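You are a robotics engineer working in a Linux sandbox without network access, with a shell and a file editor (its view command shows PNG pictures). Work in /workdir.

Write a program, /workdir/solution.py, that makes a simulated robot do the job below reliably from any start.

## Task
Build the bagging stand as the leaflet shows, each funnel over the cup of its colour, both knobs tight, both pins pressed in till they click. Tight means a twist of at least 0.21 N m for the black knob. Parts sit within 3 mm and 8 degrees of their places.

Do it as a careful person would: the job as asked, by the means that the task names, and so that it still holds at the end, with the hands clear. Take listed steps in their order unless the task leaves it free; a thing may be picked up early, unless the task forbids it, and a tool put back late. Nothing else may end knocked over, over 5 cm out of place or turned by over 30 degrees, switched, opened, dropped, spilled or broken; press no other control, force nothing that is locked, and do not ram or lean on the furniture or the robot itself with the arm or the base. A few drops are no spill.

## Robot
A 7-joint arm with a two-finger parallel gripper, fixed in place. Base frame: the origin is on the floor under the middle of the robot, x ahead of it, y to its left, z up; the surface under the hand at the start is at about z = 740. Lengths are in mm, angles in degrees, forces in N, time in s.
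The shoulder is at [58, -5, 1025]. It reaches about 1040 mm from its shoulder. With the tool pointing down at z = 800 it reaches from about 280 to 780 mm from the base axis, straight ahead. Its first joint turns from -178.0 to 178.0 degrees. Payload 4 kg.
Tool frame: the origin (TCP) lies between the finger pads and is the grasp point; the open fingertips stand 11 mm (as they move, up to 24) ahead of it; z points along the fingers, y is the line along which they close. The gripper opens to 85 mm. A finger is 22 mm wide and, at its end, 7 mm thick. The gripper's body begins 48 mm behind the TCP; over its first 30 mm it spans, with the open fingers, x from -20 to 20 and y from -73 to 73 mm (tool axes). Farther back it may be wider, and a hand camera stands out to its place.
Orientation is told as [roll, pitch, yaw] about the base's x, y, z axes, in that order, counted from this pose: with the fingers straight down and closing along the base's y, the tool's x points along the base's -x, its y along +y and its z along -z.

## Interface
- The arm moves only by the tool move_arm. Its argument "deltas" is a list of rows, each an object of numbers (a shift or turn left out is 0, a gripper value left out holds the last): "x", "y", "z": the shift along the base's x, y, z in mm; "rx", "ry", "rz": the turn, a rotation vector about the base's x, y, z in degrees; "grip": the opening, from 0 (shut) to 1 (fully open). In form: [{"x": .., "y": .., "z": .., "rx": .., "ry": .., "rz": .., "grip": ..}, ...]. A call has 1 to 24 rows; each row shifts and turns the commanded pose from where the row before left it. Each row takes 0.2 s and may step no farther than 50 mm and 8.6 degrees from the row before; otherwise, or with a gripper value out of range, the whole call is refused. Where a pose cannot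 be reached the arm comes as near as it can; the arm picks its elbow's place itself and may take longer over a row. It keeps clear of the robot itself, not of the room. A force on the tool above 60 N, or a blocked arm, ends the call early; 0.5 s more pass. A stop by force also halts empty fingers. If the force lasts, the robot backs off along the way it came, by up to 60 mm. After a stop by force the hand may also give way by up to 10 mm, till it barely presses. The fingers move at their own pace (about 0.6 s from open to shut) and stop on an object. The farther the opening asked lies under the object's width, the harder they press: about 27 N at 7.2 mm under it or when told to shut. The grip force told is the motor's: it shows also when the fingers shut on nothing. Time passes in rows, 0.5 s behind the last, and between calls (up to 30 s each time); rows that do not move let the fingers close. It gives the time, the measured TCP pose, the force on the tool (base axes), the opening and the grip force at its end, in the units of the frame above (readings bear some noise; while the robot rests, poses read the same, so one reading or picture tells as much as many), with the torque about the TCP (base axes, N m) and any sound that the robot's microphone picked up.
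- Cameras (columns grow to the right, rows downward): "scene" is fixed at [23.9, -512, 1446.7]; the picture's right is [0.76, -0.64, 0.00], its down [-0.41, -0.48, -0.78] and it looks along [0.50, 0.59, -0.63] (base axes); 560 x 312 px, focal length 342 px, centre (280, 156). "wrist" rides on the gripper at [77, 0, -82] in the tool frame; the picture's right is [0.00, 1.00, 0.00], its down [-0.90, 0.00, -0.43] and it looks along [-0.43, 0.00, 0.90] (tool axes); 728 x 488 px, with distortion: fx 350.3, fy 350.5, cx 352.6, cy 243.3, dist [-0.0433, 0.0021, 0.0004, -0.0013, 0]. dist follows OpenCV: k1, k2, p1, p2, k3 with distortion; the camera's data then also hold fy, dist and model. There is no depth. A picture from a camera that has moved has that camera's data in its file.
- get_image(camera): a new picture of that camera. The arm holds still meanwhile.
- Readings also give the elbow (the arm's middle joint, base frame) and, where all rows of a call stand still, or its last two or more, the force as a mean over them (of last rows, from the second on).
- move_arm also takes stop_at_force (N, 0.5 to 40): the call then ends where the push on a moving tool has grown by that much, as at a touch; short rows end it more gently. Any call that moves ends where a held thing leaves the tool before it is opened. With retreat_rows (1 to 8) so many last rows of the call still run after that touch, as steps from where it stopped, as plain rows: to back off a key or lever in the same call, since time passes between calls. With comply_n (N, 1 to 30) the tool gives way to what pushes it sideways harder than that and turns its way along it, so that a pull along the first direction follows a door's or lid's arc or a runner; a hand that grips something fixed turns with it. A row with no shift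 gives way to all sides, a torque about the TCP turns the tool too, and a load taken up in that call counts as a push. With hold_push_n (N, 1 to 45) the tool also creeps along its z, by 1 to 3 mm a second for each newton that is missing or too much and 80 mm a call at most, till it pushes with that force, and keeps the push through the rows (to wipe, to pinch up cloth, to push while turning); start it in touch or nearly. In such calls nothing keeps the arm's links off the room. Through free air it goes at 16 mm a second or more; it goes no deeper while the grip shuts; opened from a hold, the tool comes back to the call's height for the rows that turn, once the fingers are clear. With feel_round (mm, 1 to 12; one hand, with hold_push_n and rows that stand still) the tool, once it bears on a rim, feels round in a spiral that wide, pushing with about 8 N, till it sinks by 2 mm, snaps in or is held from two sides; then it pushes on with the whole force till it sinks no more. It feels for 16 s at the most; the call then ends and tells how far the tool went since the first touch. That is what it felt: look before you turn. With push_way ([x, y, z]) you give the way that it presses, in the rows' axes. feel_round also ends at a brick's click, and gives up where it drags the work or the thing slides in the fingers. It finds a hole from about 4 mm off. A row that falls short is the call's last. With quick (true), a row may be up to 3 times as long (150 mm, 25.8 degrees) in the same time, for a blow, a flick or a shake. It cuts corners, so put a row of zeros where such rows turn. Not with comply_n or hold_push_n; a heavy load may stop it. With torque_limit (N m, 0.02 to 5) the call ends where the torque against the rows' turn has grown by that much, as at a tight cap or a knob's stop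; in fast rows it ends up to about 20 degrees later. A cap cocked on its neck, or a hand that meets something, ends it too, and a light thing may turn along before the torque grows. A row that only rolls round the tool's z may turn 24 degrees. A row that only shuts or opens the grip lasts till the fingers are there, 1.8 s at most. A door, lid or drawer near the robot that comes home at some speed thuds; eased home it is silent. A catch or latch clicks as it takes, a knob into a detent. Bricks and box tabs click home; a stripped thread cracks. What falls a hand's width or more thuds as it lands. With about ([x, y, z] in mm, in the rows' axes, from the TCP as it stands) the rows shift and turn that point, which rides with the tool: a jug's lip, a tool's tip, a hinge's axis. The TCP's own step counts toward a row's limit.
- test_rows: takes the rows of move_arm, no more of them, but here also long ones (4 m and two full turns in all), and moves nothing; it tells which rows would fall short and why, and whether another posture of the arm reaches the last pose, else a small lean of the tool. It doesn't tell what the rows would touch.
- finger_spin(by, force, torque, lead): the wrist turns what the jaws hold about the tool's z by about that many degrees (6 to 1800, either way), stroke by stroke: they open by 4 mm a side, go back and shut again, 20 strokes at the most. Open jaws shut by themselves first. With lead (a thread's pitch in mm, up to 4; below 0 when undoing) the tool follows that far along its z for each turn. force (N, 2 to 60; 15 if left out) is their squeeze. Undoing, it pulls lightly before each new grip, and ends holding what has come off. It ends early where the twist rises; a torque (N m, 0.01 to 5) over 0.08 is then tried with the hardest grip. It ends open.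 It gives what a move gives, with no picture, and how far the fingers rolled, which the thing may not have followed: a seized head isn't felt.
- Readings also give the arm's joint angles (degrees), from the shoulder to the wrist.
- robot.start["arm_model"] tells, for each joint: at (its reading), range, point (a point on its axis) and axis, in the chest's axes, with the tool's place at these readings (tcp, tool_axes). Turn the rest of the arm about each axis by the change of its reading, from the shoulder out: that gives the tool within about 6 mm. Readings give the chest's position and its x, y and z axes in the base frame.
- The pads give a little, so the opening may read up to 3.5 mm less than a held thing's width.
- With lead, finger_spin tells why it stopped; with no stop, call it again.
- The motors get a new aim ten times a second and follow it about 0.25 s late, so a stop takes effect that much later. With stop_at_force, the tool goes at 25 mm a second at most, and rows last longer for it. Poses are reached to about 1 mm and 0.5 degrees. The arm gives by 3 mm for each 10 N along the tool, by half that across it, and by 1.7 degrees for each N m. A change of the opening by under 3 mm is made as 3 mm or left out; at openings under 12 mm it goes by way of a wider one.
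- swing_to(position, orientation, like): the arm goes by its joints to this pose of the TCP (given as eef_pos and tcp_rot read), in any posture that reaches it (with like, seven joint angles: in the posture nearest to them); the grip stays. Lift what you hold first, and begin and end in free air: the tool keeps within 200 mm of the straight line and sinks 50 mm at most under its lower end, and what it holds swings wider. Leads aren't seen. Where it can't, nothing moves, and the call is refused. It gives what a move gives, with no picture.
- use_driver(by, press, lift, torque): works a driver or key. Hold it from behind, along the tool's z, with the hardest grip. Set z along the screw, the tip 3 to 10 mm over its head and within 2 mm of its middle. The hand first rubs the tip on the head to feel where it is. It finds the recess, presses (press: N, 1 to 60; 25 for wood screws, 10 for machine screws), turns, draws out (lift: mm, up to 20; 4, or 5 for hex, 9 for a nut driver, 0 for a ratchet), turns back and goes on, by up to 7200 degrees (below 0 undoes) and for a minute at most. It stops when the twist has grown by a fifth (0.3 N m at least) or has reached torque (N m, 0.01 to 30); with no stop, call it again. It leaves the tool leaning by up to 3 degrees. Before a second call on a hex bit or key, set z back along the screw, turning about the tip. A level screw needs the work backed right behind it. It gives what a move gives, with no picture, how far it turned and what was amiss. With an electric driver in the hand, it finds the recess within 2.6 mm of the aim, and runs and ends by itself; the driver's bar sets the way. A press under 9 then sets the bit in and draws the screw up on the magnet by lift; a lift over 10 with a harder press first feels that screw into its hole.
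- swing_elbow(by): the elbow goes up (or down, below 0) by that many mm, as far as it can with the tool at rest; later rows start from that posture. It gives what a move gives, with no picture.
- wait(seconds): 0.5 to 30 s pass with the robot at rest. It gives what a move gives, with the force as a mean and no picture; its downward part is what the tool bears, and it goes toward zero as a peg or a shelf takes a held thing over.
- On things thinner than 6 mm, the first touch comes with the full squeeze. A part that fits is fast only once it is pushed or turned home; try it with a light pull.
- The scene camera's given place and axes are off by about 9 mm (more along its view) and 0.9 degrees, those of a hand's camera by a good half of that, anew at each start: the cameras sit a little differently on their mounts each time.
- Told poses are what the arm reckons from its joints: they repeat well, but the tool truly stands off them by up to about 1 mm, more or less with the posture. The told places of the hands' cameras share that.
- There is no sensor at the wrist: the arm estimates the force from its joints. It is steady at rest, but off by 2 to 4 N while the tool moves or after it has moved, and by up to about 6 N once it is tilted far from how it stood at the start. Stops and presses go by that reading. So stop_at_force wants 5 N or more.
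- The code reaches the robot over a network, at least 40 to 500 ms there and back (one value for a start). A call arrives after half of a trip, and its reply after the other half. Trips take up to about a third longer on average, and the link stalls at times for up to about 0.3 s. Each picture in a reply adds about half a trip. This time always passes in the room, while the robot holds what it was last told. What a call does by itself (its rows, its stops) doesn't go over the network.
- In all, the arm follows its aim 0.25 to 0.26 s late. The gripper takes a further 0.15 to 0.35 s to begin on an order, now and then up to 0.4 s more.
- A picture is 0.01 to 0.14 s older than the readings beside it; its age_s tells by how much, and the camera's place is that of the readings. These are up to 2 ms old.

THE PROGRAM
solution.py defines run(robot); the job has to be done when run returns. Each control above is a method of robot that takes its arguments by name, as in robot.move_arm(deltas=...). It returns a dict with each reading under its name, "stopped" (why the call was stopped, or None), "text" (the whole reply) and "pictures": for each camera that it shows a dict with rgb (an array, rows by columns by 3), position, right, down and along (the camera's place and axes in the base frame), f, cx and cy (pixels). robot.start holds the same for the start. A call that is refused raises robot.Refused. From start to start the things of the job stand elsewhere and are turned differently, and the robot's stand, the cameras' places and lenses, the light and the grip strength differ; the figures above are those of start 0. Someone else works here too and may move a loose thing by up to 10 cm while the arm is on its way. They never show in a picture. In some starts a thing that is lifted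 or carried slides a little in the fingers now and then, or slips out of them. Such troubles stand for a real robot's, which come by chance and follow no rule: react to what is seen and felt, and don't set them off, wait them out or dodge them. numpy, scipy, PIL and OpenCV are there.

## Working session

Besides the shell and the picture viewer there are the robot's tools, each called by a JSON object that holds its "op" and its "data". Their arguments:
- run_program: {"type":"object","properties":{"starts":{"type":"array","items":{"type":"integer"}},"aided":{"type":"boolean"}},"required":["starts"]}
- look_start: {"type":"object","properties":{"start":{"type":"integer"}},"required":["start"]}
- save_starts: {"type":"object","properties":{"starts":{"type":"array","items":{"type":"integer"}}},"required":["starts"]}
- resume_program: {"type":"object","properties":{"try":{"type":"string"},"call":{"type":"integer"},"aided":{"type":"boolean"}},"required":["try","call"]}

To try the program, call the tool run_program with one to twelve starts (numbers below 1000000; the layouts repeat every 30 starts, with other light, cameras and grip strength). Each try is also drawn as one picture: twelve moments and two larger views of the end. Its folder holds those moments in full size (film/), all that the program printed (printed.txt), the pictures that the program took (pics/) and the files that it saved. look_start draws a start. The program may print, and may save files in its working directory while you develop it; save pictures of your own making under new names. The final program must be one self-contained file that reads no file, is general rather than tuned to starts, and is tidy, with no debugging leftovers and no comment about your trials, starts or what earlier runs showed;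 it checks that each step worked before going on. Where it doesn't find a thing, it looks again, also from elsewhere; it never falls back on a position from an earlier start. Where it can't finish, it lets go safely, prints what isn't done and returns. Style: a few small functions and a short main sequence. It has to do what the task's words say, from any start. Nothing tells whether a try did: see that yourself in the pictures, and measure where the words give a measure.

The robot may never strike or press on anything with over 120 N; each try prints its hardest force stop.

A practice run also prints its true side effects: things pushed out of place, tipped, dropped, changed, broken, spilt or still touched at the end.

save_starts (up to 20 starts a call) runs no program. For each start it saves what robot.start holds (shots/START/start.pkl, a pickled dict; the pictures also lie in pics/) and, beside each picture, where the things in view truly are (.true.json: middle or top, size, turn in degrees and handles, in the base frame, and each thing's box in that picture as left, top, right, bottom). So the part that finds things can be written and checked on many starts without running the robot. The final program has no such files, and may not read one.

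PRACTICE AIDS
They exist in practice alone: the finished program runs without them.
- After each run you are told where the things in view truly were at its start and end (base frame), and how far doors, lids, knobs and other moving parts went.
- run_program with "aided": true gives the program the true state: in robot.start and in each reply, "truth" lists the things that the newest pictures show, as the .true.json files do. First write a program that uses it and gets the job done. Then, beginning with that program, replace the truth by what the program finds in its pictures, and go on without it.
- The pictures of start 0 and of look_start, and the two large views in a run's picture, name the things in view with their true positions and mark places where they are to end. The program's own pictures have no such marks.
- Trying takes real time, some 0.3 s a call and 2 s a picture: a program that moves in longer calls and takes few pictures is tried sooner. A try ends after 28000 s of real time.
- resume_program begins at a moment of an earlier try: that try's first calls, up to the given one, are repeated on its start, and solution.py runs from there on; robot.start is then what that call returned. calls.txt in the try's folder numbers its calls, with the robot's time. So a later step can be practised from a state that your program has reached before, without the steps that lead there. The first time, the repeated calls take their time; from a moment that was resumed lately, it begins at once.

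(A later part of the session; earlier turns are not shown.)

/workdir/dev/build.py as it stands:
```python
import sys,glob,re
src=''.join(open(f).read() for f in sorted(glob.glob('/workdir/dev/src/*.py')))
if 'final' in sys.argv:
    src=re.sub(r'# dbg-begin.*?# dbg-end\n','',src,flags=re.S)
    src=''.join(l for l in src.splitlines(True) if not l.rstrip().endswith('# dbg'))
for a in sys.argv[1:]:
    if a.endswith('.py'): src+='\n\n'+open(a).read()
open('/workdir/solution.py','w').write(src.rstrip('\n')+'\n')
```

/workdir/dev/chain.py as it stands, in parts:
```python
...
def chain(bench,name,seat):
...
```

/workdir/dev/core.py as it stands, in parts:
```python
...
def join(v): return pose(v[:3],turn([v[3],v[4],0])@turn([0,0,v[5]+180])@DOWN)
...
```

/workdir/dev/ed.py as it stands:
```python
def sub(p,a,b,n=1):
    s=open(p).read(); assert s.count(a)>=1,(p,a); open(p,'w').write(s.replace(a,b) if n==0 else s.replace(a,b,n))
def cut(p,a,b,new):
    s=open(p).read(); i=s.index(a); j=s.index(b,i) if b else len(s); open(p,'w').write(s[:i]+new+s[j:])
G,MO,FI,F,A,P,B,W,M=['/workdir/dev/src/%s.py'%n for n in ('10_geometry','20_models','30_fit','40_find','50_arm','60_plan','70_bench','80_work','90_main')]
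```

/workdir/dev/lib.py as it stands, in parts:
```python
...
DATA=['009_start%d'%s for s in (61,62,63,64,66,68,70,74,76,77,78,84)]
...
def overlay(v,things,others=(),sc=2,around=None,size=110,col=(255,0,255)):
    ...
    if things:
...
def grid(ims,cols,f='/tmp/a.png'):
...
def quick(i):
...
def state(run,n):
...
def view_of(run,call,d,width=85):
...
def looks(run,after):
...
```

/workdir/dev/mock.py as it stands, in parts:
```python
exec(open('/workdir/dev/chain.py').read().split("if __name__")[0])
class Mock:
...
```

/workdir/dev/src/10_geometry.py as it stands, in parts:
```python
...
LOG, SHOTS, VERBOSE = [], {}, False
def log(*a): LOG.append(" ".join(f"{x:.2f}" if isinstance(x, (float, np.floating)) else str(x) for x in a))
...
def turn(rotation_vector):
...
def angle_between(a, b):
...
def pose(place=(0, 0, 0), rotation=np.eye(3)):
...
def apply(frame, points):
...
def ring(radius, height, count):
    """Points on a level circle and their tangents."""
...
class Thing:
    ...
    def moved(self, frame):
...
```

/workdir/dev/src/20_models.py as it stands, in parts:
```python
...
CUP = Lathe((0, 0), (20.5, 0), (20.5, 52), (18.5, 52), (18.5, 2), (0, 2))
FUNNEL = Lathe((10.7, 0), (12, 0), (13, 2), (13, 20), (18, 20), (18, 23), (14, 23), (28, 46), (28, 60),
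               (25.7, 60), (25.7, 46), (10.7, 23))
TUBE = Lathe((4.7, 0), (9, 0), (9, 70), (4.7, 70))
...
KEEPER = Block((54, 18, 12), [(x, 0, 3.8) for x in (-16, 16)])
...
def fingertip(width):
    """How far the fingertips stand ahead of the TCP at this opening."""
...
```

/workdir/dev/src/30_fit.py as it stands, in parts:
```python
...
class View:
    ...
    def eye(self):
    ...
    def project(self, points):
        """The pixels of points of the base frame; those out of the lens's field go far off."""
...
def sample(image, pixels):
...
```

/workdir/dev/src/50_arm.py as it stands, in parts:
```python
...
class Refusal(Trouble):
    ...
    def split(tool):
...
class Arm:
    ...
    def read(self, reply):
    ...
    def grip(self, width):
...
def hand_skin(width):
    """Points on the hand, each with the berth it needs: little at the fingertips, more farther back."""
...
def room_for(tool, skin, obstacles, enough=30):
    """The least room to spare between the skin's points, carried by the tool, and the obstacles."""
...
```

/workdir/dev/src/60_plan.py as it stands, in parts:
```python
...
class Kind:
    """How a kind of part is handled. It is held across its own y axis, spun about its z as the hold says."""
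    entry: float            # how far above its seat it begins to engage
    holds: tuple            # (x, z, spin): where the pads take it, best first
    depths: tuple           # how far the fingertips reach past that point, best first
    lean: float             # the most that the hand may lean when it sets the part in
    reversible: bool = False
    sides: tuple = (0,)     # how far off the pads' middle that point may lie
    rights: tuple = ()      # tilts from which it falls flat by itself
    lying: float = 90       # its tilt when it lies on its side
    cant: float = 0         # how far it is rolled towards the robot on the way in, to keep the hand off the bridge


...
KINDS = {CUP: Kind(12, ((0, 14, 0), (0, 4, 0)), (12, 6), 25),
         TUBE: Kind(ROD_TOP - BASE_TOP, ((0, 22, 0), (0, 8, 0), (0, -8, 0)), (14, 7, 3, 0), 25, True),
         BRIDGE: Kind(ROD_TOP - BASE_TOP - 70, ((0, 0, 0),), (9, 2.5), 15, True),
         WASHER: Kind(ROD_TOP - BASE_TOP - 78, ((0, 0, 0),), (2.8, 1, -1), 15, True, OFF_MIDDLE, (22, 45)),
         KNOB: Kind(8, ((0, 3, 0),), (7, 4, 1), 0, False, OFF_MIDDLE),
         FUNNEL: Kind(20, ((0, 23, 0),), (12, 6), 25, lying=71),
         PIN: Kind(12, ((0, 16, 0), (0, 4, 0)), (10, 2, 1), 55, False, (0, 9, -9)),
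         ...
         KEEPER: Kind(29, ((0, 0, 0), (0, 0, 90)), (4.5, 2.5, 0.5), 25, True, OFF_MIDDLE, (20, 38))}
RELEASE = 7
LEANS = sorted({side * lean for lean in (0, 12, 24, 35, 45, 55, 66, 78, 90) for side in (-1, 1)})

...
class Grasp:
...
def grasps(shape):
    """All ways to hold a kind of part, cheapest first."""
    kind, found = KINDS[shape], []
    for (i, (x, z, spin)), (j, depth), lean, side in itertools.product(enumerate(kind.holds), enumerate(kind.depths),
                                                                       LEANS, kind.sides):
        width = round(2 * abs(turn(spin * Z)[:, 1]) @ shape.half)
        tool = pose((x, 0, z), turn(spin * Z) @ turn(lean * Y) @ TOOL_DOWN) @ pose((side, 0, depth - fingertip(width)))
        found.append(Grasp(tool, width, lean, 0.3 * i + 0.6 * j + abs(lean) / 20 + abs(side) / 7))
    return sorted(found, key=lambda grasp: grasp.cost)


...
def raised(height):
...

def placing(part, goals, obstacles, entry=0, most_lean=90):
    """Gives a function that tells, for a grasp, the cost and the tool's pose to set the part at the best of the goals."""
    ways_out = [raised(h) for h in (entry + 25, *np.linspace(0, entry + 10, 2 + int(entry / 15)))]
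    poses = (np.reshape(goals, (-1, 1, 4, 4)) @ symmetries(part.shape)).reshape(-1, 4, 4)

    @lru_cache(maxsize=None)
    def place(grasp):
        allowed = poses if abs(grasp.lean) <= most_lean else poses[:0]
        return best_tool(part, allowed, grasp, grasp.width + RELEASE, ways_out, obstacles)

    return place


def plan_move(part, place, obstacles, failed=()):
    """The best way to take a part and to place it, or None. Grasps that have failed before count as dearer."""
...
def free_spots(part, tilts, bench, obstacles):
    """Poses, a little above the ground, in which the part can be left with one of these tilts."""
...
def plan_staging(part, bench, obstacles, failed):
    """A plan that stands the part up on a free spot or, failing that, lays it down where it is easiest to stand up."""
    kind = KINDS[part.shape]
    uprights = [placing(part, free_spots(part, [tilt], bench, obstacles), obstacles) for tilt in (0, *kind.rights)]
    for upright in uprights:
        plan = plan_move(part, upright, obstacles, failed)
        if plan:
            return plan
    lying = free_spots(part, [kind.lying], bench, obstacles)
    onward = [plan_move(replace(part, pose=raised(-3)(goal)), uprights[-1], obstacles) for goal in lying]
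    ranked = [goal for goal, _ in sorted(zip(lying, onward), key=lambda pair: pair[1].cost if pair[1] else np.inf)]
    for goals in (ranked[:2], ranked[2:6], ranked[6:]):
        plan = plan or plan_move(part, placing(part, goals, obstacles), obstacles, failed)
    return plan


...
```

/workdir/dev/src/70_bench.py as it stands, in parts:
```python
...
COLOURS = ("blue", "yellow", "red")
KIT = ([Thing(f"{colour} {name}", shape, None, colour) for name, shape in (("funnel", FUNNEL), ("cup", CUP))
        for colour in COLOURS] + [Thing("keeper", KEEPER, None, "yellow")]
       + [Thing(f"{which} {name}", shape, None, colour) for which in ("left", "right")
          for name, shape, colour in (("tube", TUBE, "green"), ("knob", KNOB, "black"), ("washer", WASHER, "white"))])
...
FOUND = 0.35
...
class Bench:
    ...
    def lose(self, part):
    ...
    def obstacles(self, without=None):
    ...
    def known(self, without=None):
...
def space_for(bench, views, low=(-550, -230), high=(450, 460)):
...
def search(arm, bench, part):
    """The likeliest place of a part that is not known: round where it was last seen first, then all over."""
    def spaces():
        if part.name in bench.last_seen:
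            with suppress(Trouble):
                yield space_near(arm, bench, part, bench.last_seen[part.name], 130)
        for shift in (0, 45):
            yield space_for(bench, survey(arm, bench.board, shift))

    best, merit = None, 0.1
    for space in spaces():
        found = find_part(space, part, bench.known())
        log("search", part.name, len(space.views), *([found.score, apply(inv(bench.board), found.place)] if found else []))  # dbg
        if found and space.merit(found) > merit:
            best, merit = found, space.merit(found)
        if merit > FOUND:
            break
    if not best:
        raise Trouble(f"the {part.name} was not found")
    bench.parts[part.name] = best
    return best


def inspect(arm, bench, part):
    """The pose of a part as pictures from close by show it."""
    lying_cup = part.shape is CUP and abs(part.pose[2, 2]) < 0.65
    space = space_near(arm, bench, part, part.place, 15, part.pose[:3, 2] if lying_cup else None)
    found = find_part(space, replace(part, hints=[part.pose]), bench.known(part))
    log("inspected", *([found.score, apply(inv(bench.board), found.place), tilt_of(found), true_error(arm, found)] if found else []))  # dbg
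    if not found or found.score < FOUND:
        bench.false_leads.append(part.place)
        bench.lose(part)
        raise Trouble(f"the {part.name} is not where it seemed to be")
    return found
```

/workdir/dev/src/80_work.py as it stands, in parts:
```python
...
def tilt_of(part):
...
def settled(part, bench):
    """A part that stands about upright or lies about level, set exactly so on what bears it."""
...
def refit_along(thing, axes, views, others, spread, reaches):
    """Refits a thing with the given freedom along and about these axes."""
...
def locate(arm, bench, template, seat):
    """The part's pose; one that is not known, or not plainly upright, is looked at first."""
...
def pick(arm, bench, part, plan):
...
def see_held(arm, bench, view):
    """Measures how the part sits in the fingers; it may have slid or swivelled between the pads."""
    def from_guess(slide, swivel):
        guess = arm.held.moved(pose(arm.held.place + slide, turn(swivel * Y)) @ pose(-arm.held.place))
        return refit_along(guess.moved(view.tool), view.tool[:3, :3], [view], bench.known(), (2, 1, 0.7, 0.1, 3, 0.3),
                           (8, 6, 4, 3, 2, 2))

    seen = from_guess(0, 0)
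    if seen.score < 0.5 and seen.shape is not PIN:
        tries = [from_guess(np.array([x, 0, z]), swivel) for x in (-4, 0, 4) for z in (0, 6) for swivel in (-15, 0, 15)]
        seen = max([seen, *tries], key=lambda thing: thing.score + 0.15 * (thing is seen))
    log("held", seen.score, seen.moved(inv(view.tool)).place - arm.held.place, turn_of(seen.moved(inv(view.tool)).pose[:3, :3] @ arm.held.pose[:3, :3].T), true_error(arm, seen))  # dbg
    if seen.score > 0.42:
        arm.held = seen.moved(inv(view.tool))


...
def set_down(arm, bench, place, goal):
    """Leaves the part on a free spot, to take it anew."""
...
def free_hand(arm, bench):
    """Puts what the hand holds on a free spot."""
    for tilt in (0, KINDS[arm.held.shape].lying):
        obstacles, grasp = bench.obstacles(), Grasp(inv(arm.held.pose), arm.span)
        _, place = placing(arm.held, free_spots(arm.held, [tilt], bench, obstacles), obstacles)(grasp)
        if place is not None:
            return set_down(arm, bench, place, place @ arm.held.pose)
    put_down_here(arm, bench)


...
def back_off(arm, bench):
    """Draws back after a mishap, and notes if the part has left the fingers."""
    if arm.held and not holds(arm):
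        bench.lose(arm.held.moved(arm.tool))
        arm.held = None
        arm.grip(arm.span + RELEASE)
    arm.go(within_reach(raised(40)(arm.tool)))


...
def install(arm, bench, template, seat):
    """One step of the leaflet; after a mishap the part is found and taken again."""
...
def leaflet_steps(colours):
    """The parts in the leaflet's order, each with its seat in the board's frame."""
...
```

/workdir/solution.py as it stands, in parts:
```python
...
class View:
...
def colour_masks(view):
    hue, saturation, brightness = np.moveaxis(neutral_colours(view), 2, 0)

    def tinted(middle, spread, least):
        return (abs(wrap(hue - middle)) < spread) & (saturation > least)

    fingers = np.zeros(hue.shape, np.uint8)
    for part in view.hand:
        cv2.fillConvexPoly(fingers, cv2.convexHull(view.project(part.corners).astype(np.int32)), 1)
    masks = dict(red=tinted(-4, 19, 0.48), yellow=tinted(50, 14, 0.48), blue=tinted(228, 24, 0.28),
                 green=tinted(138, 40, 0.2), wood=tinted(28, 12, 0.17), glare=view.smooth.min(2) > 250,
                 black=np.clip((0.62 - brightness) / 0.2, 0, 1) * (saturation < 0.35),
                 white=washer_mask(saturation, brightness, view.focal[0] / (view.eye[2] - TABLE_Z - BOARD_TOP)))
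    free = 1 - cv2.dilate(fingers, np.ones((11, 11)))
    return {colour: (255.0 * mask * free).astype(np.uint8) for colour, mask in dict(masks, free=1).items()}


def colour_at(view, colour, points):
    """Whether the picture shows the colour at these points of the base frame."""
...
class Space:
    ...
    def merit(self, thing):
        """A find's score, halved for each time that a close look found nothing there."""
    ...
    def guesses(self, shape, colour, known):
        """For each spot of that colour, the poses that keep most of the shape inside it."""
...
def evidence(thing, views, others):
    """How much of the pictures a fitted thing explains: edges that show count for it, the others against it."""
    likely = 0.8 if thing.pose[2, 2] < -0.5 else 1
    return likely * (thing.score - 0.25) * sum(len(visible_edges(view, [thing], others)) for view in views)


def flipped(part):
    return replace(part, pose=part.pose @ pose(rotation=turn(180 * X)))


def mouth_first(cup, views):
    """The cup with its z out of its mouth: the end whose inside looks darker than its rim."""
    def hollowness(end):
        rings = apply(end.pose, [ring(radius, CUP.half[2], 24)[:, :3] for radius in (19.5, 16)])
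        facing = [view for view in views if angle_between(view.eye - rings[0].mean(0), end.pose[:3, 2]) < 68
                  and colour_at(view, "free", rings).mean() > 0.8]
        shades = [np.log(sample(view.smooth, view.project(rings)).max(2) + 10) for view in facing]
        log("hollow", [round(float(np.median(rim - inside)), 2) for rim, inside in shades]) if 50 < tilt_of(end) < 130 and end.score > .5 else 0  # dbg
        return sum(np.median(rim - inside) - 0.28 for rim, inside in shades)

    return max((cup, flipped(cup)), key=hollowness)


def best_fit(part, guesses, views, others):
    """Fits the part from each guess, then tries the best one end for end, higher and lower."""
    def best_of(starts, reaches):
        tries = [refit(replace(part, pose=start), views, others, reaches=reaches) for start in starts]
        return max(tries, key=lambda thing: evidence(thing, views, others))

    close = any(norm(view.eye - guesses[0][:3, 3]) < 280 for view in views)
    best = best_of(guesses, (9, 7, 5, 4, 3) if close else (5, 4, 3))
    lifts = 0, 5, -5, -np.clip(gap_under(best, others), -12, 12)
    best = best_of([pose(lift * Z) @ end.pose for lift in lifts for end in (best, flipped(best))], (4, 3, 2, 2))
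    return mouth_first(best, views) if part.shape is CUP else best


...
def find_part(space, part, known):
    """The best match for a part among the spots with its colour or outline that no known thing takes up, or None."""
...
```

View /tmp/a.png

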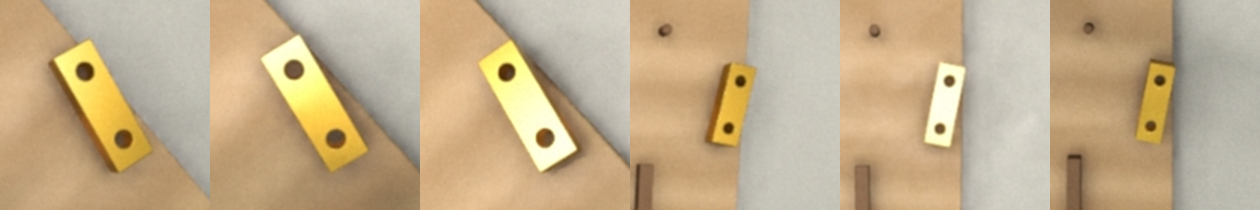

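```bash
cd /workdir; cat > /tmp/e.py <<'E'
exec(open('/workdir/dev/ed.py').read())
sub(F,'''    masks = dict(red=tinted(-4, 19, 0.48), yellow=tinted(50, 14, 0.48), blue=tinted(228, 24, 0.28),
                 green=tinted(138, 40, 0.2), wood=tinted(28, 12, 0.17), glare=view.smooth.min(2) > 250,
''','''    glare = view.smooth[..., :2].min(2) > 246
    masks = dict(red=tinted(-4, 19, 0.48), yellow=tinted(50, 14, 0.48) | glare & tinted(62, 20, 0.17),
                 blue=tinted(228, 24, 0.28), green=tinted(138, 40, 0.2), wood=tinted(28, 12, 0.17), glare=glare,
''')
cut(F,'def mouth_first(','def best_fit(','''def mouth_first(cup, views):
    """The cup with its z out of its mouth: the end that looks much darker inside than on its rim."""
    def hollowness(end):
        rings = apply(end.pose, [ring(radius, CUP.half[2], 24)[:, :3] for radius in (19.5, 15, 12, 8, 4)])
        facing = [view for view in views if angle_between(view.eye - rings[0].mean(0), end.pose[:3, 2]) < 70
                  and colour_at(view, "free", rings).mean() > 0.8]
        shades = [np.log(sample(view.smooth, view.project(rings)).max(2) + 10) for view in facing]
        log("hollow", [round(float(np.median(s[0]) - np.percentile(s[1:], 20)), 2) for s in shades]) if 50 < tilt_of(end) < 130 and end.score > .5 and len(views) == 5 else 0  # dbg
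        return sum(np.median(shade[0]) - np.percentile(shade[1:], 20) - 0.43 for shade in shades)

    return max((cup, flipped(cup)), key=hollowness)


''')
sub(F,'''def flipped(part):
    return replace(part, pose=part.pose @ pose(rotation=turn(180 * X)))''','''def flipped(part):
    """The part in the other attitude that has much the same outline."""
    return replace(part, pose=part.pose @ pose(rotation=turn((90 if part.shape is KEEPER else 180) * X)))''')
sub(F,'then tries the best one end for end, higher and lower','then tries the best one flipped, higher and lower')
sub(F,'''    likely = 0.8 if thing.pose[2, 2] < -0.5 else 1''','''    likely = 0.8 if thing.pose[2, 2] < -0.5 and thing.shape is not KEEPER else 1''')
sub(B,'''    best, merit = None, 0.1
''','''    best, merit = None, 0
''')
sub(B,'''        if found and space.merit(found) > merit:''','''        if found and found.score > 0.2 and space.merit(found) > merit:''')
sub(B,'''    if not found or found.score < FOUND:
        bench.false_leads''','''    if not found or found.score < FOUND * (0.75 if part.score > FOUND > space.merit(part) else 1):
        bench.false_leads''')
cut(W,'''    def from_guess(slide, swivel):''','''        return refit_along(guess''','''    def from_guess(slide, swivel):
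        pinch = (fingertip(arm.span) - 7) * Z
        guess = arm.held.moved(pose(pinch + slide, turn(swivel * Y)) @ pose(-pinch))
''')
sub(W,'''        tries = [from_guess(np.array([x, 0, z]), swivel) for x in (-4, 0, 4) for z in (0, 6) for swivel in (-15, 0, 15)]
''','''        tries = [from_guess(np.array([x, 0, z]), swivel) for x in (-4, 0, 4) for z in (0, 6) for swivel in (-15, 0, 15)]
        tries += [from_guess(z * Z, side * swivel) for z in (0, 5) for side in (-1, 1) for swivel in (27, 39, 51)]
''')
sub(P,'(0, 12, 24, 35, 45, 55, 66, 78, 90)','(0, 12, 24, 35, 45, 55, 66, 78, 90, 125, 135, 145)')
sub(P,'''    holds: tuple            # (x, z, spin): where the pads take it, best first''','''    holds: tuple            # (x, z, spin): where the pads take it, best first''')
sub(P,'''        width = round(2 * abs(turn(spin * Z)[:, 1]) @ shape.half)
''','''        pinched = shape.hull[norm(shape.hull[:, 2:] - z, axis=1) < 15] if shape is FUNNEL else shape.half[None]
        width = round(2 * (abs(pinched) @ abs(turn(spin * Z)[:, 1])).max())
''')
sub(P,'FUNNEL: Kind(20, ((0, 23, 0),), (12, 6), 25, lying=71)','FUNNEL: Kind(20, ((0, 23, 0), (0, -22, 0)), (12, 6), 25, lying=71)')
E
python /tmp/e.py; cat > /tmp/t.py <<'E'
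exec(open('/workdir/dev/lib.py').read())
VERBOSE=True
run='030_start153'; d,bench=state(run,16); part=[p for p in KIT if p.name=='keeper'][0]; C=looks(run,'state16')
V=[view_of(run,c,d) for c in C[11:14]]; mid=np.array([358,-38]); f=find_part(space_for(bench,V,mid-60,mid+60),part,bench.known()); print(LOG); LOG.clear()
f=find_part(space_for(bench,[view_of(run,c,d) for c in C[:11]]),part,bench.known()); print(LOG); LOG.clear()
d,bench=state(run,12); C=looks(run,'plan red funnel'); print(C[:4])
for i in (3,7,11):
    d_,V,B_,C_=quick(i); print(DATA[i],[int((colour_masks(v)['glare']>0).sum()) for v in V][:12],[int(((colour_masks(v)['glare']>0)&(colour_masks(v)['yellow']>0)).sum()) for v in V][:12])
E
python /tmp/t.py; cat dev/chain.py | head -40
```

```text
['   spot 0.27 0.42 [356.83 -45.33  15.  ] 0.84', '   spot 0.20 0.41 [360.96 -24.17  14.97] 1.19']
['   spot 0.59 0.80 [358.45 -37.81  15.36] 1.43', '   spot 0.00 0.55 [36.31 92.35 91.67] 73.46', '   spot 0.00 0.86 [-34.43  97.12  59.38] 18.20', '   spot 0.00 0.64 [ 51.86 113.48  77.26] 89.72', '   spot 0.02 0.37 [52.04 86.46 84.02] 31.09', '   spot 0.11 0.32 [363.12 -13.5   16.03] 3.52', '   spot 0.03 0.45 [57.97 88.24 69.36] 17.22', '   spot 0.00 0.38 [363.76 -63.85   2.96] 34.24', '   spot 0.00 0.78 [ 33.78 120.    83.18] 10.87', '   spot 0.00 0.50 [ 78.4  109.82  45.96] 87.33']
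[231, 238, 244, 246]
009_start64 [361, 0, 0, 0, 0, 1072, 394, 0] [0, 0, 0, 0, 0, 0, 0, 0]
009_start74 [1652, 113, 5558, 0, 2479, 0, 134, 0, 1649, 0, 0] [0, 0, 0, 0, 0, 0, 0, 0, 0, 0, 0]
009_start84 [85606, 62405, 108718, 195094, 104559, 155264, 126437, 103120, 93000, 157679] [19, 602, 1746, 13547, 38, 4432, 173, 95, 288, 6758]
exec(open('/workdir/dev/lib.py').read())
import sys
def bench_of(i):
    f=f'/workdir/dev/bench{i}.pkl'
    if not os.path.exists(f):
        d,V,B,C=quick(i); V=[v for v in V if v.tag in('survey','cal')]
        bench=Bench(B); bench.leaflet,_=find_leaflet(V,B); bench.parts={p.name:p.moved(B) for p in STORED}
        space=space_for(bench,V)
        for part in KIT:
            p=find_part(space,part,bench.known())
            if p and p.score>FOUND: bench.parts[part.name]=p
        pickle.dump(dict(board=B,leaflet=bench.leaflet,parts={k:(p.pose,p.score,p.checked) for k,p in bench.parts.items()}),open(f,'wb'))
    d=pickle.load(open(f,'rb')); parts={p.name:p for p in KIT+STORED}
    return Bench(d['board'],d['leaflet'],{k:replace(parts[k],pose=p,score=s,checked=c) for k,(p,s,c) in d['parts'].items()})
def chain(bench,name,seat):
    part=bench.parts[name]=settled(bench.parts[name],bench); out=[f"{name} {apply(inv(bench.board),part.place).round()} T{tilt_of(part):.0f}:"]; worst=0
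    for _ in range(4):
        t=time.time()
        try: plan,direct=plan_part(part,bench.board@seat,bench)
        except Trouble as e: out.append('NONE'); worst=99; break
        g=replace(part,pose=raised(-3)(plan.goal)); worst=max(worst,plan.cost); gr=plan.grasp; cp=inv(gr.tool)[:3,3]
        out.append(f"{'seat' if direct else 'T%.0f'%tilt_of(g)} c{plan.cost:.1f} {angle_between(plan.pick[:3,2],-Z):.0f}>{angle_between(plan.place[:3,2],-Z):.0f} w{gr.width}+{plan.opening-gr.width} at({cp[0]:.0f},{fingertip(gr.width)-cp[2]:.0f}) {time.time()-t:.0f}s,")
        if direct: break
        if KINDS[part.shape].rights and 1<tilt_of(g)<50: g=replace(g,pose=pose(g.place,turn_onto(g.pose[:3,2]*np.sign(g.pose[2,2]),Z)@g.pose[:3,:3])); g=g.moved(pose((3-gap_under(g.moved(pose(3*Z)),bench.known(g)))*Z))
        part=bench.parts[name]=g
    return out,worst
def test(bench,title):
    lines=[]
    for part,seat in leaflet_steps(COLOURS):
        if part.name not in bench.parts: lines.append('  missing '+part.name)
        else:
            out,worst=chain(bench,part.name,seat)
            if worst>4.5 or len(out)>2: lines.append('  '+' '.join(out))
        bench.parts[part.name]=replace(part,pose=bench.board@seat)
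    print(title,*lines,sep='\n',flush=True)
if __name__=='__main__':
    for i in map(int,sys.argv[1:]): test(bench_of(i),DATA[i])
```

```bash
cd /workdir; cat > /tmp/e.py <<'E'
exec(open('/workdir/dev/ed.py').read())
sub(F,'''    masks = dict(red=tinted(-4, 19, 0.48), yellow=tinted(50, 14, 0.48) | glare & tinted(62, 20, 0.17),
                 blue=tinted(228, 24, 0.28), green=tinted(138, 40, 0.2), wood=tinted(28, 12, 0.17), glare=glare,
''','''    yellow = ndimage.binary_dilation(tinted(50, 14, 0.48), iterations=12, mask=glare & tinted(60, 25, 0.14))
    masks = dict(red=tinted(-4, 19, 0.48), yellow=yellow, blue=tinted(228, 24, 0.28), green=tinted(138, 40, 0.2),
                 wood=tinted(28, 12, 0.17), glare=glare,
''')
sub(F,'''    lifts = 0, 5, -5,''','''    if part.shape in (KEEPER, TUBE):
        length = np.eye(3)[part.shape.half.argmax()]
        best = best_of([best.pose @ pose(slide * length) for slide in (0, -7, 7, -14, 14)], (6, 4, 3))
    lifts = 0, 5, -5,''')
sub(F,'then tries the best one flipped, higher and lower','then tries the best one slid along, flipped, higher and lower')
E
python /tmp/e.py; cat >> /tmp/t.py <<'E'
run='030_start153'; d,bench=state(run,16); C=looks(run,'state16'); spot=np.array([636,33,761.]); ims=[]
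for c in C[11:14]:
    v=view_of(run,c,d); m=colour_masks(v); v.rgb=np.dstack([m['yellow'],m['glare'],m['wood']//2]); ims.append(overlay(v,[],sc=1.5,around=spot,size=140))
grid(ims,3)
E
python /tmp/t.py | cut -c1-300; cat > /tmp/u.py <<'E'
exec(open('/workdir/dev/chain.py').read().split("if __name__")[0])
seats=dict((a.name,b) for a,b in leaflet_steps(COLOURS))
for run,n,name,xy,z in (('030_start158',0,'blue cup',(70,21),25),('030_start159',1,'yellow cup',(-420,40),0),('030_start159',8,'left knob',(200,-30),9),('030_start159',9,'right knob',(70,20),25),('030_start159',10,'blue funnel',(-120,-70),9),('030_start156',11,'yellow funnel',(-430,60),0)):
    d,bench=state(run,n); p=bench.parts[name]
    bench.parts[name]=replace(p,pose=bench.board@pose((*xy,z+p.shape.half[2]),turn(180*X)))
    print(' '.join(chain(bench,name,seats[name])[0]),flush=True)
E
python /tmp/u.py
```

```text
['   spot 0.44 0.77 [358.23 -38.14  15.23] 0.90', '   spot 0.43 0.76 [358.23 -38.11  15.19] 1.00']
['   spot 0.59 0.80 [358.47 -37.85  15.23] 1.22', '   spot 0.00 0.55 [44.71 91.38 64.69] 2.72', '   spot 0.00 0.78 [-38.56 103.77  67.42] 50.57', '   spot 0.00 0.85 [ 62.21 107.73  64.68] 88.21', '   spot 0.02 0.40 [53.47 88.8  79.51] 88.02', '   spot 0.29 0.49 [359.9  -30.19  15.54] 2.87', '   spot
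[231, 238, 244, 246]
009_start64 [361, 0, 0, 0, 0, 1072, 394, 0] [0, 0, 0, 0, 0, 0, 0, 0]
009_start74 [1652, 113, 5558, 0, 2479, 0, 134, 0, 1649, 0, 0] [0, 0, 0, 0, 0, 0, 0, 0, 0, 0, 0]
009_start84 [85606, 62405, 108718, 195094, 104559, 155264, 126437, 103120, 93000, 157679] [0, 0, 0, 0, 29, 65, 81, 86, 295, 0]
blue cup [70. 21. 51.] T180: NONE
yellow cup [-420.   40.   26.] T180: NONE
left knob [200. -30.  18.] T180: NONE
right knob [70. 20. 34.] T180: NONE
blue funnel [-120.  -70.   37.] T180: NONE
yellow funnel [-430.   60.   30.] T180: NONE
```

View /tmp/a.png

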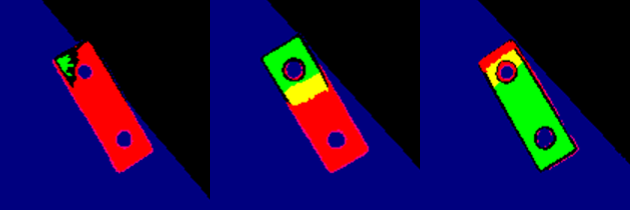

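```bash
cd /workdir; sed -i 's/entry=0, most_lean=90)/entry=0, most_lean=180)/' dev/src/60_plan.py; python /tmp/u.py
```

```text
blue cup [70. 21. 51.] T180: T90 c9.9 55>38 w41+16 at(3,8) 7s, T0 c4.4 55>35 w41+16 at(8,1) 2s, seat c0.0 0>0 w41+16 at(-0,-2) 0s,
yellow cup [-420.   40.   26.] T180: T90 c10.2 45>45 w41+16 at(3,15) 8s, T0 c4.2 55>35 w41+16 at(8,1) 2s, seat c0.0 0>0 w41+16 at(-0,-2) 0s,
left knob [200. -30.  18.] T180: T90 c11.5 55>38 w30+16 at(-5,3) 31s, T0 c6.9 47>45 w30+16 at(-2,-1) 9s, seat c0.4 0>0 w30+16 at(-0,4) 0s,
right knob [70. 20. 34.] T180: T90 c11.3 55>38 w30+16 at(-5,3) 33s, T0 c6.9 47>45 w30+16 at(-2,-1) 12s, seat c0.5 0>0 w30+16 at(-0,4) 0s,
blue funnel [-120.  -70.   37.] T180: T71 c10.0 55>54 w36+16 at(18,-1) 11s, T0 c6.8 31>55 w56+16 at(19,-7) 3s, seat c0.0 0>0 w56+16 at(-0,-11) 0s,
yellow funnel [-430.   60.   30.] T180: T71 c10.9 55>54 w36+16 at(-18,-1) 10s, T0 c4.6 43>35 w56+16 at(-13,-13) 4s, seat c0.0 0>0 w56+16 at(-0,-11) 0s,
```

```bash
cd /workdir; cat > /tmp/e.py <<'E'
exec(open('/workdir/dev/ed.py').read())
sub(P,'''    lying: float = 90       # its tilt when it lies on its side
''','')
sub(P,'FUNNEL: Kind(20, ((0, 23, 0), (0, -22, 0)), (12, 6), 25, lying=71)','FUNNEL: Kind(20, ((0, 23, 0), (0, -25, 0)), (12, 6), 25)')
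sub(P,'[kind.lying]','[90]')
sub(W,'for tilt in (0, KINDS[arm.held.shape].lying):','for tilt in (0, 90):')
sub(P,'''        pinched = shape.hull[norm(shape.hull[:, 2:] - z, axis=1) < 15] if shape is FUNNEL else shape.half[None]
        width = round(2 * (abs(pinched) @ abs(turn(spin * Z)[:, 1])).max())
''','''        width = SPOUT if shape is FUNNEL and z < 0 else round(2 * abs(turn(spin * Z)[:, 1]) @ shape.half)
''')
sub(P,'''        found.append(Grasp(''','''        if room_for(tool, hand_skin(width + 4), [Thing("part", shape, np.eye(4))], 3) >= 0:
            found.append(Grasp(''')
sub(P,'RELEASE = 7\n','RELEASE = 7     # how much the fingers open to let go\nSPOUT = 26      # the width of a funnel\'s narrow end\n')
sub(W,'''        arm.held = None
        arm.grip(arm.span + RELEASE)''','''        arm.held = None
        arm.grip(max(arm.span, arm.width) + RELEASE)''')
E
python /tmp/e.py; python - <<'E'
exec(open('/workdir/dev/lib.py').read())
for s,k in KINDS.items(): print(len(grasps(s)),len(k.holds)*len(k.depths)*len(LEANS)*len(k.sides),end='; ')
print([(g.lean,g.cost) for g in grasps(FUNNEL) if g.width==26])
E
sed -i 's/^for run,n,name,xy,z in (.*/for run,n,name,xy,z in (("030_start159",10,"blue funnel",(-120,-70),9),("030_start156",11,"yellow funnel",(-430,60),0)):/' /tmp/u.py; python /tmp/u.py
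cat > dev/x7.py <<'E'
def overturn(name):
    seat=dict((a.name,b) for a,b in leaflet_steps(colours))[name]; template={p.name:p for p in KIT}[name]
    for _ in range(3):
        part=locate(arm,bench,template,seat); obstacles=bench.obstacles(part); log("overturn",name,tilt_of(part))
        if tilt_of(part)>170: break
        plan=plan_move(part,placing(part,free_spots(part,[180 if tilt_of(part)>40 else 90],bench,obstacles),obstacles),obstacles)
        pick(arm,bench,part,plan); set_down(arm,bench,plan.place,plan.goal)
    bench.lose(bench.parts[name]); return template,seat
for name in ("left knob","blue funnel"):
    install(arm,bench,*overturn(name))
E
grep "=== state8" runs/030_start159/log.txt; grep -c REFUSED runs/030_start159/log.txt; grep -n "" runs/030_start158/calls.txt | sed -n '55,66p' | cut -c1-100;  grep -B6 -A3 "set down at" runs/030_start158/log.txt | cut -c1-80
```

```text
92 92; 268 276; 26 46; 345 345; 345 345; 58 92; 412 414; 136 184; 690 690; [(-78, 4.2), (78, 4.2), (-90, 4.8), (90, 4.8), (-90, 5.4), (90, 5.4), (-125, 7.15), (125, 7.15), (-135, 7.65), (135, 7.65), (-145, 8.15), (145, 8.15)]
blue funnel [-120.  -70.   37.] T180: T90 c10.0 55>38 w26+16 at(20,-8) 7s, T0 c5.2 56>35 w56+16 at(13,-13) 2s, seat c0.0 0>0 w56+16 at(-0,-11) 0s,
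yellow funnel [-430.   60.   30.] T180: T90 c9.2 55>38 w26+16 at(-20,-8) 6s, T0 c5.0 55>35 w56+16 at(-13,-7) 2s, seat c0.0 0>0 w56+16 at(-0,-11) 0s,
=== state8 at call 195 time 418.80 real 530
0
55:55 125.4 s move_arm
56:56 125.6 s get_image
57:57 126.7 s move_arm
58:58 130.0 s move_arm
59:59 131.6 s move_arm
60:60 133.2 s move_arm
61:61 136.0 s move_arm
62:62 136.2 s get_image
63:63 137.4 s move_arm
64:64 145.5 s move_arm
65:65 153.6 s move_arm
66:66 161.8 s move_arm
swung [-0.5  -0.44 -1.    0.41  0.66 -0.07 -0.57]
#55 [485.8  65.5 841.1] [26. 60. 12. 65. 10. 96. 26.] [ 0.6 -4.5  3.6] 40.80 t=1
#56 look
held 0.72 [-1.16 -0.07  0.26] [-0.01 -0.2   0.09] | truth [-0.5  0.5 -1.1] tilt 
#57 [486.7  66.  831.7] [26. 60. 12. 65. 10. 95. 26.] [ 0.3 -5.6  2.7] 40.80 t=1
#58 [486.5  66.5 814.8] [26. 62. 11. 66.  9. 94. 26.] [ 1.  -5.7  5.8] 40.80 t=1
set down at -1.80
#59 [486.5  66.5 814.8] [26. 62. 11. 66.  9. 94. 26.] [ 1.2 -5.5  5.4] 47.70 t=1
#60 [486.6  66.8 860.2] [26. 58. 11. 65. 10. 98. 27.] [ 0.9 -4.2  1.5] 47.70 t=1
plan blue cup True 0.04 57 leans 0.00 0.00
```

```bash
cd /workdir; echo "dict(stop=8,resume='030_start159/state8.pkl',call=195,fast=True,then='/workdir/dev/x7.py')" > options.txt; python dev/build.py
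```

```text
(no output)
```

{"op": "resume_program", "data": {"try": "030_start159", "call": 195, "aided": true}}

```text
start 159: the program ran to its end; ended at 458 s after 18 calls; force stops 0; side effects: none; picture: runs/031_start159/film.png
truly, at the start (base frame, mm): funnel bridge middle [360.0, 130.0, 765.0], turned -90.0 degrees; blue catch cup middle [490.0, 335.0, 777.0], turned -90.0 degrees; blue stand funnel middle [675.0, 447.0, 770.0], turned 122.0 degrees; yellow catch cup middle [580.0, 335.0, 777.0], turned -90.0 degrees; yellow stand funnel middle [376.0, 475.0, 779.0], turned -64.0 degrees; red catch cup middle [330.0, 343.0, 775.0], turned 82.0 degrees; red stand funnel middle [482.0, 470.0, 780.0], turned -124.0 degrees; spacer tube middle [654.0, 176.0, 757.0], turned -86.0 degrees; thick washer middle [634.0, -64.0, 744.0], turned 124.0 degrees; spacer tube middle [750.0, -215.0, 775.0], turned -71.0 degrees; thick washer middle [669.0, -173.0, 744.0], turned -124.0 degrees; bag pad middle [350.0, -130.0, 762.0], turned -90.0 degrees; brass keeper bar middle [424.0, -149.0, 755.0], turned 161.0 degrees; black knob middle [544.0, -76.0, 758.0], turned 73.0 degrees; black knob middle [452.0, -237.0, 758.0], turned -31.0 degrees; bag pin middle [590.0, -158.0, 777.0], turned -90.0 degrees
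truly, at the end (base frame, mm): funnel bridge middle [557.0, 131.0, 839.0], turned -90.0 degrees; blue catch cup middle [557.0, 202.0, 779.0], turned -61.0 degrees; blue stand funnel middle [675.0, 447.0, 770.0], turned 122.0 degrees; yellow catch cup middle [558.0, 130.0, 779.0], turned -104.0 degrees; yellow stand funnel middle [376.0, 475.0, 779.0], turned -64.0 degrees; red catch cup middle [558.0, 59.0, 779.0], turned 83.0 degrees; red stand funnel middle [482.0, 470.0, 780.0], turned -124.0 degrees; spacer tube middle [558.0, 6.0, 800.0], turned 52.0 degrees; thick washer middle [558.0, 255.0, 847.0], turned -23.0 degrees; spacer tube middle [558.0, 254.0, 800.0], turned -23.0 degrees; bag pad middle [350.0, -130.0, 762.0], turned -90.0 degrees; brass keeper bar middle [424.0, -149.0, 755.0], turned 161.0 degrees; black knob middle [471.0, 233.0, 780.0], turned 45.0 degrees; black knob middle [452.0, -237.0, 758.0], turned -31.0 degrees; bagging stand work board middle [460.0, 130.0, 755.0], turned -90.0 degrees; stand base middle [515.0, 130.0, 806.0], turned -90.0 degrees
Traceback (most recent call last):
  File "solution.py", line 1889, in run
    if OPTIONS.get("then"): exec(open(OPTIONS["then"]).read(), {**globals(), **locals()})
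                            ~~~~^^^^^^^^^^^^^^^^^^^^^^^^^^^^^^^^^^^^^^^^^^^^^^^^^^^^^^^^^
  File "<string>", line 10, in <module>
  File "<string>", line 7, in overturn
  File "solution.py", line 1504, in pick
    travel(arm, within_reach(drawn_back(45)(plan.pick)), bench.obstacles(), plan.opening)
                                            ^^^^^^^^^
AttributeError: 'NoneType' object has no attribute 'pick'
```

```bash
cd /workdir; grep -vE "^#|^swung|^board|^straighten" runs/031*/log.txt | sed -E 's/ +/ /g' | cut -c1-140
```

```text
=== state8 at call 195 time 419.00 real 629
overturn left knob 0.00
confirm left knob 0.80 [ 1.33 -0.64 -0.13] 0.08 | truth [ 0.2 -0.4 -0.8] tilt 0
held 0.70 [-1.03 0.25 1.5 ] [-0. -0.66 0.02] | truth [ 0.5 -0. 1.2] tilt 90
set down at -3.44
inspected 0.67 [-101.61 10.48 40.69] 89.97 | truth [ 1.5 1. -1.6] tilt 90
overturn left knob 89.97
```

```bash
cd /workdir; python - <<'E'
exec(open('/workdir/dev/ed.py').read())
sub('/workdir/dev/x7.py','''        plan=plan_move(part,placing(part,free_spots(part,[180 if tilt_of(part)>40 else 90],bench,obstacles),obstacles),obstacles)
''','''        for tilt in (180,165,150) if tilt_of(part)>40 else (90,):
            plan=plan_move(part,placing(part,free_spots(part,[tilt],bench,obstacles),obstacles),obstacles)
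            if plan: break
        log("to",tilt,bool(plan))
        if not plan: break
''')
exec(open('/workdir/dev/lib.py').read())
d,bench=state('030_start159',8); p=bench.parts['left knob']
for yaw in (0,45,90,135):
    part=replace(p,pose=bench.board@pose((-101,10,40),turn(yaw*Z)@turn(90*Y))); o=bench.obstacles(part)
    for tilt in (180,165,150):
        plan=plan_move(part,placing(part,free_spots(part,[tilt],bench,o),o),o)
        if plan: print(yaw,tilt,plan.cost,plan.grasp.lean); break
    else: print(yaw,None)
E
```

```text
0 180 12.362294584164491 145
45 180 10.122763148353132 -125
90 180 10.600666963221064 135
135 180 11.314078117110018 -125
```

```bash
cd /workdir; cat > dev/x7.py <<'E'
def overturn(name):
    seat=dict((a.name,b) for a,b in leaflet_steps(colours))[name]; template={p.name:p for p in KIT}[name]
    for _ in range(4):
        part=locate(arm,bench,template,seat); obstacles=bench.obstacles(part); log("overturn",name,tilt_of(part))
        if tilt_of(part)>170: break
        over=placing(part,free_spots(part,[180],bench,obstacles),obstacles)
        plan=plan_move(part,over,obstacles)
        if not plan:
            lying=free_spots(part,[90],bench,obstacles); onward=[plan_move(replace(part,pose=raised(-3)(g)),over,obstacles) for g in lying]
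            ranked=[g for g,_ in sorted(zip(lying,onward),key=lambda p:p[1].cost if p[1] else 99)]
            plan=plan_move(part,placing(part,ranked[:4],obstacles),obstacles)
        pick(arm,bench,part,plan); set_down(arm,bench,plan.place,plan.goal)
    bench.lose(bench.parts[name]); return template,seat
for name in ("left knob","blue funnel"):
    try: install(arm,bench,*overturn(name))
    except Exception: log(traceback.format_exc()[-300:])
E
```

```text
(no output)
```

{"op": "resume_program", "data": {"try": "030_start159", "call": 195, "aided": true}}

```text
start 159: the program ran to its end; ended at 675 s after 126 calls; force stops 0; side effects: none; picture: runs/032_start159/film.png
truly, at the start (base frame, mm): funnel bridge middle [360.0, 130.0, 765.0], turned -90.0 degrees; blue catch cup middle [490.0, 335.0, 777.0], turned -90.0 degrees; blue stand funnel middle [675.0, 447.0, 770.0], turned 122.0 degrees; yellow catch cup middle [580.0, 335.0, 777.0], turned -90.0 degrees; yellow stand funnel middle [376.0, 475.0, 779.0], turned -64.0 degrees; red catch cup middle [330.0, 343.0, 775.0], turned 82.0 degrees; red stand funnel middle [482.0, 470.0, 780.0], turned -124.0 degrees; spacer tube middle [654.0, 176.0, 757.0], turned -86.0 degrees; thick washer middle [634.0, -64.0, 744.0], turned 124.0 degrees; spacer tube middle [750.0, -215.0, 775.0], turned -71.0 degrees; thick washer middle [669.0, -173.0, 744.0], turned -124.0 degrees; bag pad middle [350.0, -130.0, 762.0], turned -90.0 degrees; brass keeper bar middle [424.0, -149.0, 755.0], turned 161.0 degrees; black knob middle [544.0, -76.0, 758.0], turned 73.0 degrees; black knob middle [452.0, -237.0, 758.0], turned -31.0 degrees; bag pin middle [590.0, -158.0, 777.0], turned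 -90.0 degrees
truly, at the end (base frame, mm): funnel bridge middle [557.0, 131.0, 839.0], turned -90.0 degrees; blue catch cup middle [557.0, 202.0, 779.0], turned -61.0 degrees; blue stand funnel middle [557.0, 204.0, 853.0], turned -61.0 degrees; yellow catch cup middle [558.0, 130.0, 779.0], turned -104.0 degrees; yellow stand funnel middle [376.0, 475.0, 779.0], turned -64.0 degrees; red catch cup middle [558.0, 59.0, 779.0], turned 83.0 degrees; red stand funnel middle [482.0, 470.0, 780.0], turned -124.0 degrees; spacer tube middle [558.0, 6.0, 800.0], turned 52.0 degrees; thick washer middle [557.0, 254.0, 847.0], turned -23.0 degrees; spacer tube middle [558.0, 254.0, 800.0], turned -23.0 degrees; thick washer middle [558.0, 6.0, 847.0], turned -109.0 degrees; bag pad middle [350.0, -130.0, 762.0], turned -90.0 degrees; brass keeper bar middle [424.0, -149.0, 755.0], turned 161.0 degrees; black knob middle [544.0, -76.0, 758.0], turned 73.0 degrees; black knob middle [452.0, -237.0, 758.0], turned -31.0 degrees; stand base middle [515.0, 130.0, 806.0], turned -90.0 degrees
```

```bash
cd /workdir; grep -vE "^#|^swung|^board|^straighten" runs/032*/log.txt | sed -E 's/ +/ /g; s/([0-9]\.[0-9])[0-9]/\1/g' | cut -c1-120
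```

```text
=== state8 at call 195 time 419.0 real 1
overturn left knob 0.0
 15, in <module>
 File "<string>", line 12, in overturn
 File "solution.py", line 1504, in pick
 travel(arm, within_reach(drawn_back(45)(plan.pick)), bench.obstacles(), plan.opening)
 ^^^^^^^^^
AttributeError: 'NoneType' object has no attribute 'pick'

overturn blue funnel 0.0
confirm blue funnel 0.5 [-0.8 0.9 -0.4 ] 0.6 | truth [ 1.6 0.2 -0.6] tilt 0
held 0.7 [-1.8 0.1 2.5 ] [-0.0 0.3 -0.1] | truth [ 1. -1.6 -0.4] tilt 89
set down at -3.7
inspected 0.5 [-37.5 12.8 46.2] 71.0 | truth [ 1.2 0.1 -1.1] tilt 71
overturn blue funnel 71.0
confirm blue funnel 0.6 [ 0.1 -0.5 -0.3] 0.3 | truth [ 1.1 0.6 -0.8] tilt 71
held 0.7 [0.0 0.3 1.7] [-0.0 0.5 0.3] | truth [0.3 0.3 0.8] tilt 90
set down at -4.9
inspected 0.6 [-112.4 10.8 45.5] 71.8 | truth [ 1.1 0.1 -0.5] tilt 71
overturn blue funnel 71.8
confirm blue funnel 0.6 [ 0.6 -1.2 -0.2 ] 0.6 | truth [ 0.5 1.4 -0.3] tilt 71
held 0.7 [0.4 0.0 1.1] [-0. 0.3 0.0] | truth [0.6 0.4 1.2] tilt 90
set down at -4.8
inspected 0.6 [-111.3 9.3 45.8] 71.0 | truth [ 1.6 0.2 -0.8] tilt 71
overturn blue funnel 71.0
confirm blue funnel 0.6 [ 0.1 -0.5 -0.2] 0.2 | truth [ 1.4 0.7 -0.5] tilt 71
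held 0.7 [-0.5 0.2 1.1] [-0. 0.3 0.0] | truth [0.6 0.5 0.3] tilt 89
set down at -4.8
search blue funnel 3 0.6 [-113.2 11.6 45.6]
inspected 0.6 [-113.5 12.0 43.2] 71.5 | truth [0.9 0.1 1.8] tilt 71
plan blue funnel False 5.5 72 leans 28.7 55.0
confirm blue funnel 0.8 [ 1.2 -0.6 0.2] 0.2 | truth [-0.3 0.7 1.5] tilt 71
held 0.7 [ 0.1 0.1 -0.2] [ 0.0 -0.0 -0.3] | truth [-0.1 1.5 -0.8] tilt 0
set down at -3.5
plan blue funnel True 0.0 72 leans 0.0 0.0
confirm blue funnel 0.6 [-0.5 1.0 -0.4] 0.6 | truth [ 1.1 1.1 -0.5] tilt 0
held 0.6 [-1.1 0.1 1.3] [ 0.0 -0.8 -0. ] | truth [1.8 1.3 1.1] tilt 1
lowered to 18.6
felt {} 18.6 None
felt {'feel_round': 3} -1.4 [-1.5, 2.3, -20.1]
lowered to -1.3
seated? blue funnel 0.7 [ 0.1 1.4 -1.4] 0.2 | truth [ 0.8 2.3 -0.6] tilt 0
```

```bash
cd /workdir; cat > dev/stats.py <<'E'
import re,glob,sys,numpy as np,collections
H=collections.defaultdict(list); F=collections.defaultdict(list); S=collections.defaultdict(list); C=collections.defaultdict(list)
for f in sorted(glob.glob('/workdir/runs/*/log.txt')):
    if int(f.split('/')[3][:3])<int(sys.argv[1]): continue
    kind=None
    for l in open(f):
        m=re.match(r'plan (.*?) (True|False)',l)
        if m: kind=m.group(1).split()[-1]; direct=m.group(2)=='True'; first=True; F[kind].append([]) if direct else 0
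        m=re.match(r'held (\S+) \[(.*?)\] \[(.*?)\]',l)
        if m and kind and first and direct: H[kind].append([float(m.group(1)),*map(float,m.group(2).split()),float(m.group(3).split()[1])]); first=False
        m=re.match(r"felt \{'feel_round.*\[(.*?)\]",l)
        if m and kind and F[kind]: F[kind][-1].append(np.hypot(*eval(m.group(1))[:2]).round(1))
        m=re.match(r'seated\? (.*?) (\d\.\d+)',l)
        if m: S[m.group(1).split()[-1]].append(float(m.group(2)))
        m=re.match(r'confirm (.*?) (\d\.\d+)',l)
        if m: C[m.group(1).split()[-1]].append(float(m.group(2)))
for k in H:
    h=np.array(H[k]); print(k,len(h),'held',np.median(h,0).round(1),'iqr',np.subtract(*np.percentile(h,(75,25),0)).round(1),'felt',[[float(y) for y in x] for x in F[k] if x],'seat',np.sort(S[k])[:4],'conf',np.sort(C[k])[:4])
E
python dev/stats.py 27
```

```text
cup 33 held [ 0.7 -0.6  0.   0.4  0.3] iqr [0.  0.7 0.2 0.9 0.3] felt [[0.9], [0.2], [1.6], [1.6], [1.3], [1.8], [0.9], [1.7]] seat [0.62 0.63 0.64 0.65] conf [0.45 0.55 0.56 0.56]
tube 22 held [ 0.7 -0.8  0.   1.   0.5] iqr [0.1 0.4 0.2 0.5 0.6] felt [[1.6], [2.4], [1.2]] seat [0.55 0.57 0.61 0.61] conf [0.14 0.44 0.54 0.57]
bridge 11 held [ 0.6 -0.1  0.  -0.4  0.4] iqr [0.  0.6 0.1 0.6 0.4] felt [] seat [0.56 0.58 0.61 0.61] conf [0.27 0.36 0.64 0.64]
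washer 21 held [ 0.6 -0.8 -0.   0.8  1.1] iqr [0.1 0.4 0.2 0.3 1.4] felt [[1.8], [4.0], [0.6], [1.7], [1.4], [1.4], [1.7], [1.6], [0.8]] seat [0.49 0.52 0.57 0.57] conf [0.14 0.67 0.69 0.7 ]
knob 20 held [ 0.6 -0.5  0.   0.5  0.7] iqr [0.1 0.5 0.1 0.6 1.4] felt [] seat [0.71 0.72 0.79 0.79] conf [0.65 0.72 0.73 0.74]
funnel 32 held [ 0.7 -0.4 -0.  -0.  -0.2] iqr [0.1 0.6 0.2 0.7 0.4] felt [[2.2], [2.1, 3.2, 2.4], [2.5], [2.7]] seat [0.66 0.68 0.7  0.7 ] conf [0.14 0.4  0.56 0.59]
pin 19 held [ 0.6 -0.2  0.   0.2  1.2] iqr [0.1 0.6 0.2 0.2 0.9] felt [[1.6], [2.3], [0.2], [1.1], [0.4], [1.1]] seat [0.61 0.63 0.66 0.66] conf [0.45 0.58 0.59 0.59]
pad 9 held [ 0.7 -1.   0.   0.9 -0.5] iqr [0.1 0.3 0.2 0.8 0.5] felt [] seat [0.62 0.62 0.65 0.68] conf [0.64 0.64 0.65 0.65]
keeper 8 held [ 0.7 -0.7 -0.1  0.7 -0.3] iqr [0.  0.5 0.1 0.4 1.1] felt [] seat [0.66 0.72 0.81 0.81] conf [0.56 0.66 0.75 0.75]
```

```bash
cd /workdir; cat > dev/x7.py <<'E'
def overturn(name):
    seat=dict((a.name,b) for a,b in leaflet_steps(colours))[name]; template={p.name:p for p in KIT}[name]
    for _ in range(3):
        part=locate(arm,bench,template,seat); obstacles=bench.obstacles(part); log("overturn",name,tilt_of(part))
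        if tilt_of(part)>170: break
        over=placing(part,free_spots(part,[180],bench,obstacles)[::8]+free_spots(part,[155],bench,obstacles),obstacles)
        plan=plan_move(part,over,obstacles) if tilt_of(part)>40 else None
        if not plan:
            lying=free_spots(part,[90],bench,obstacles); onward=[plan_move(replace(part,pose=raised(-3)(g)),over,obstacles) for g in lying]
            good=[g for g,o in zip(lying,onward) if o]; log("good",len(good),len(lying))
            plan=plan_move(part,placing(part,good,obstacles),obstacles)
        log("plan",plan.cost,tilt_of(replace(part,pose=plan.goal)))
        if arm is None: bench.parts[name]=replace(part,pose=raised(-3)(plan.goal),checked=True); continue
        pick(arm,bench,part,plan); set_down(arm,bench,plan.place,plan.goal)
        if tilt_of(bench.parts[name])>140: break
    bench.lose(bench.parts[name]); return template,seat
for name in ("left knob",):
    try: install(arm,bench,*overturn(name))
    except Exception: log(traceback.format_exc()[-300:])
E
time python - <<'E'
exec(open('/workdir/dev/lib.py').read())
d,bench=state('030_start159',8); colours=COLOURS; arm=None; install=lambda *a:0
bench.parts['left knob']=replace(settled(bench.parts['left knob'],bench),checked=True)
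exec(open('dev/x7.py').read()); print('\n'.join(LOG))
E
```

```text
overturn left knob 0.00
good 19 32
plan 5.48 90.00
overturn left knob 90.00
plan 9.27 155.00
overturn left knob 155.00
plan 7.96 155.00
real	0m29.432s
user	0m29.525s
sys	0m0.096s
```

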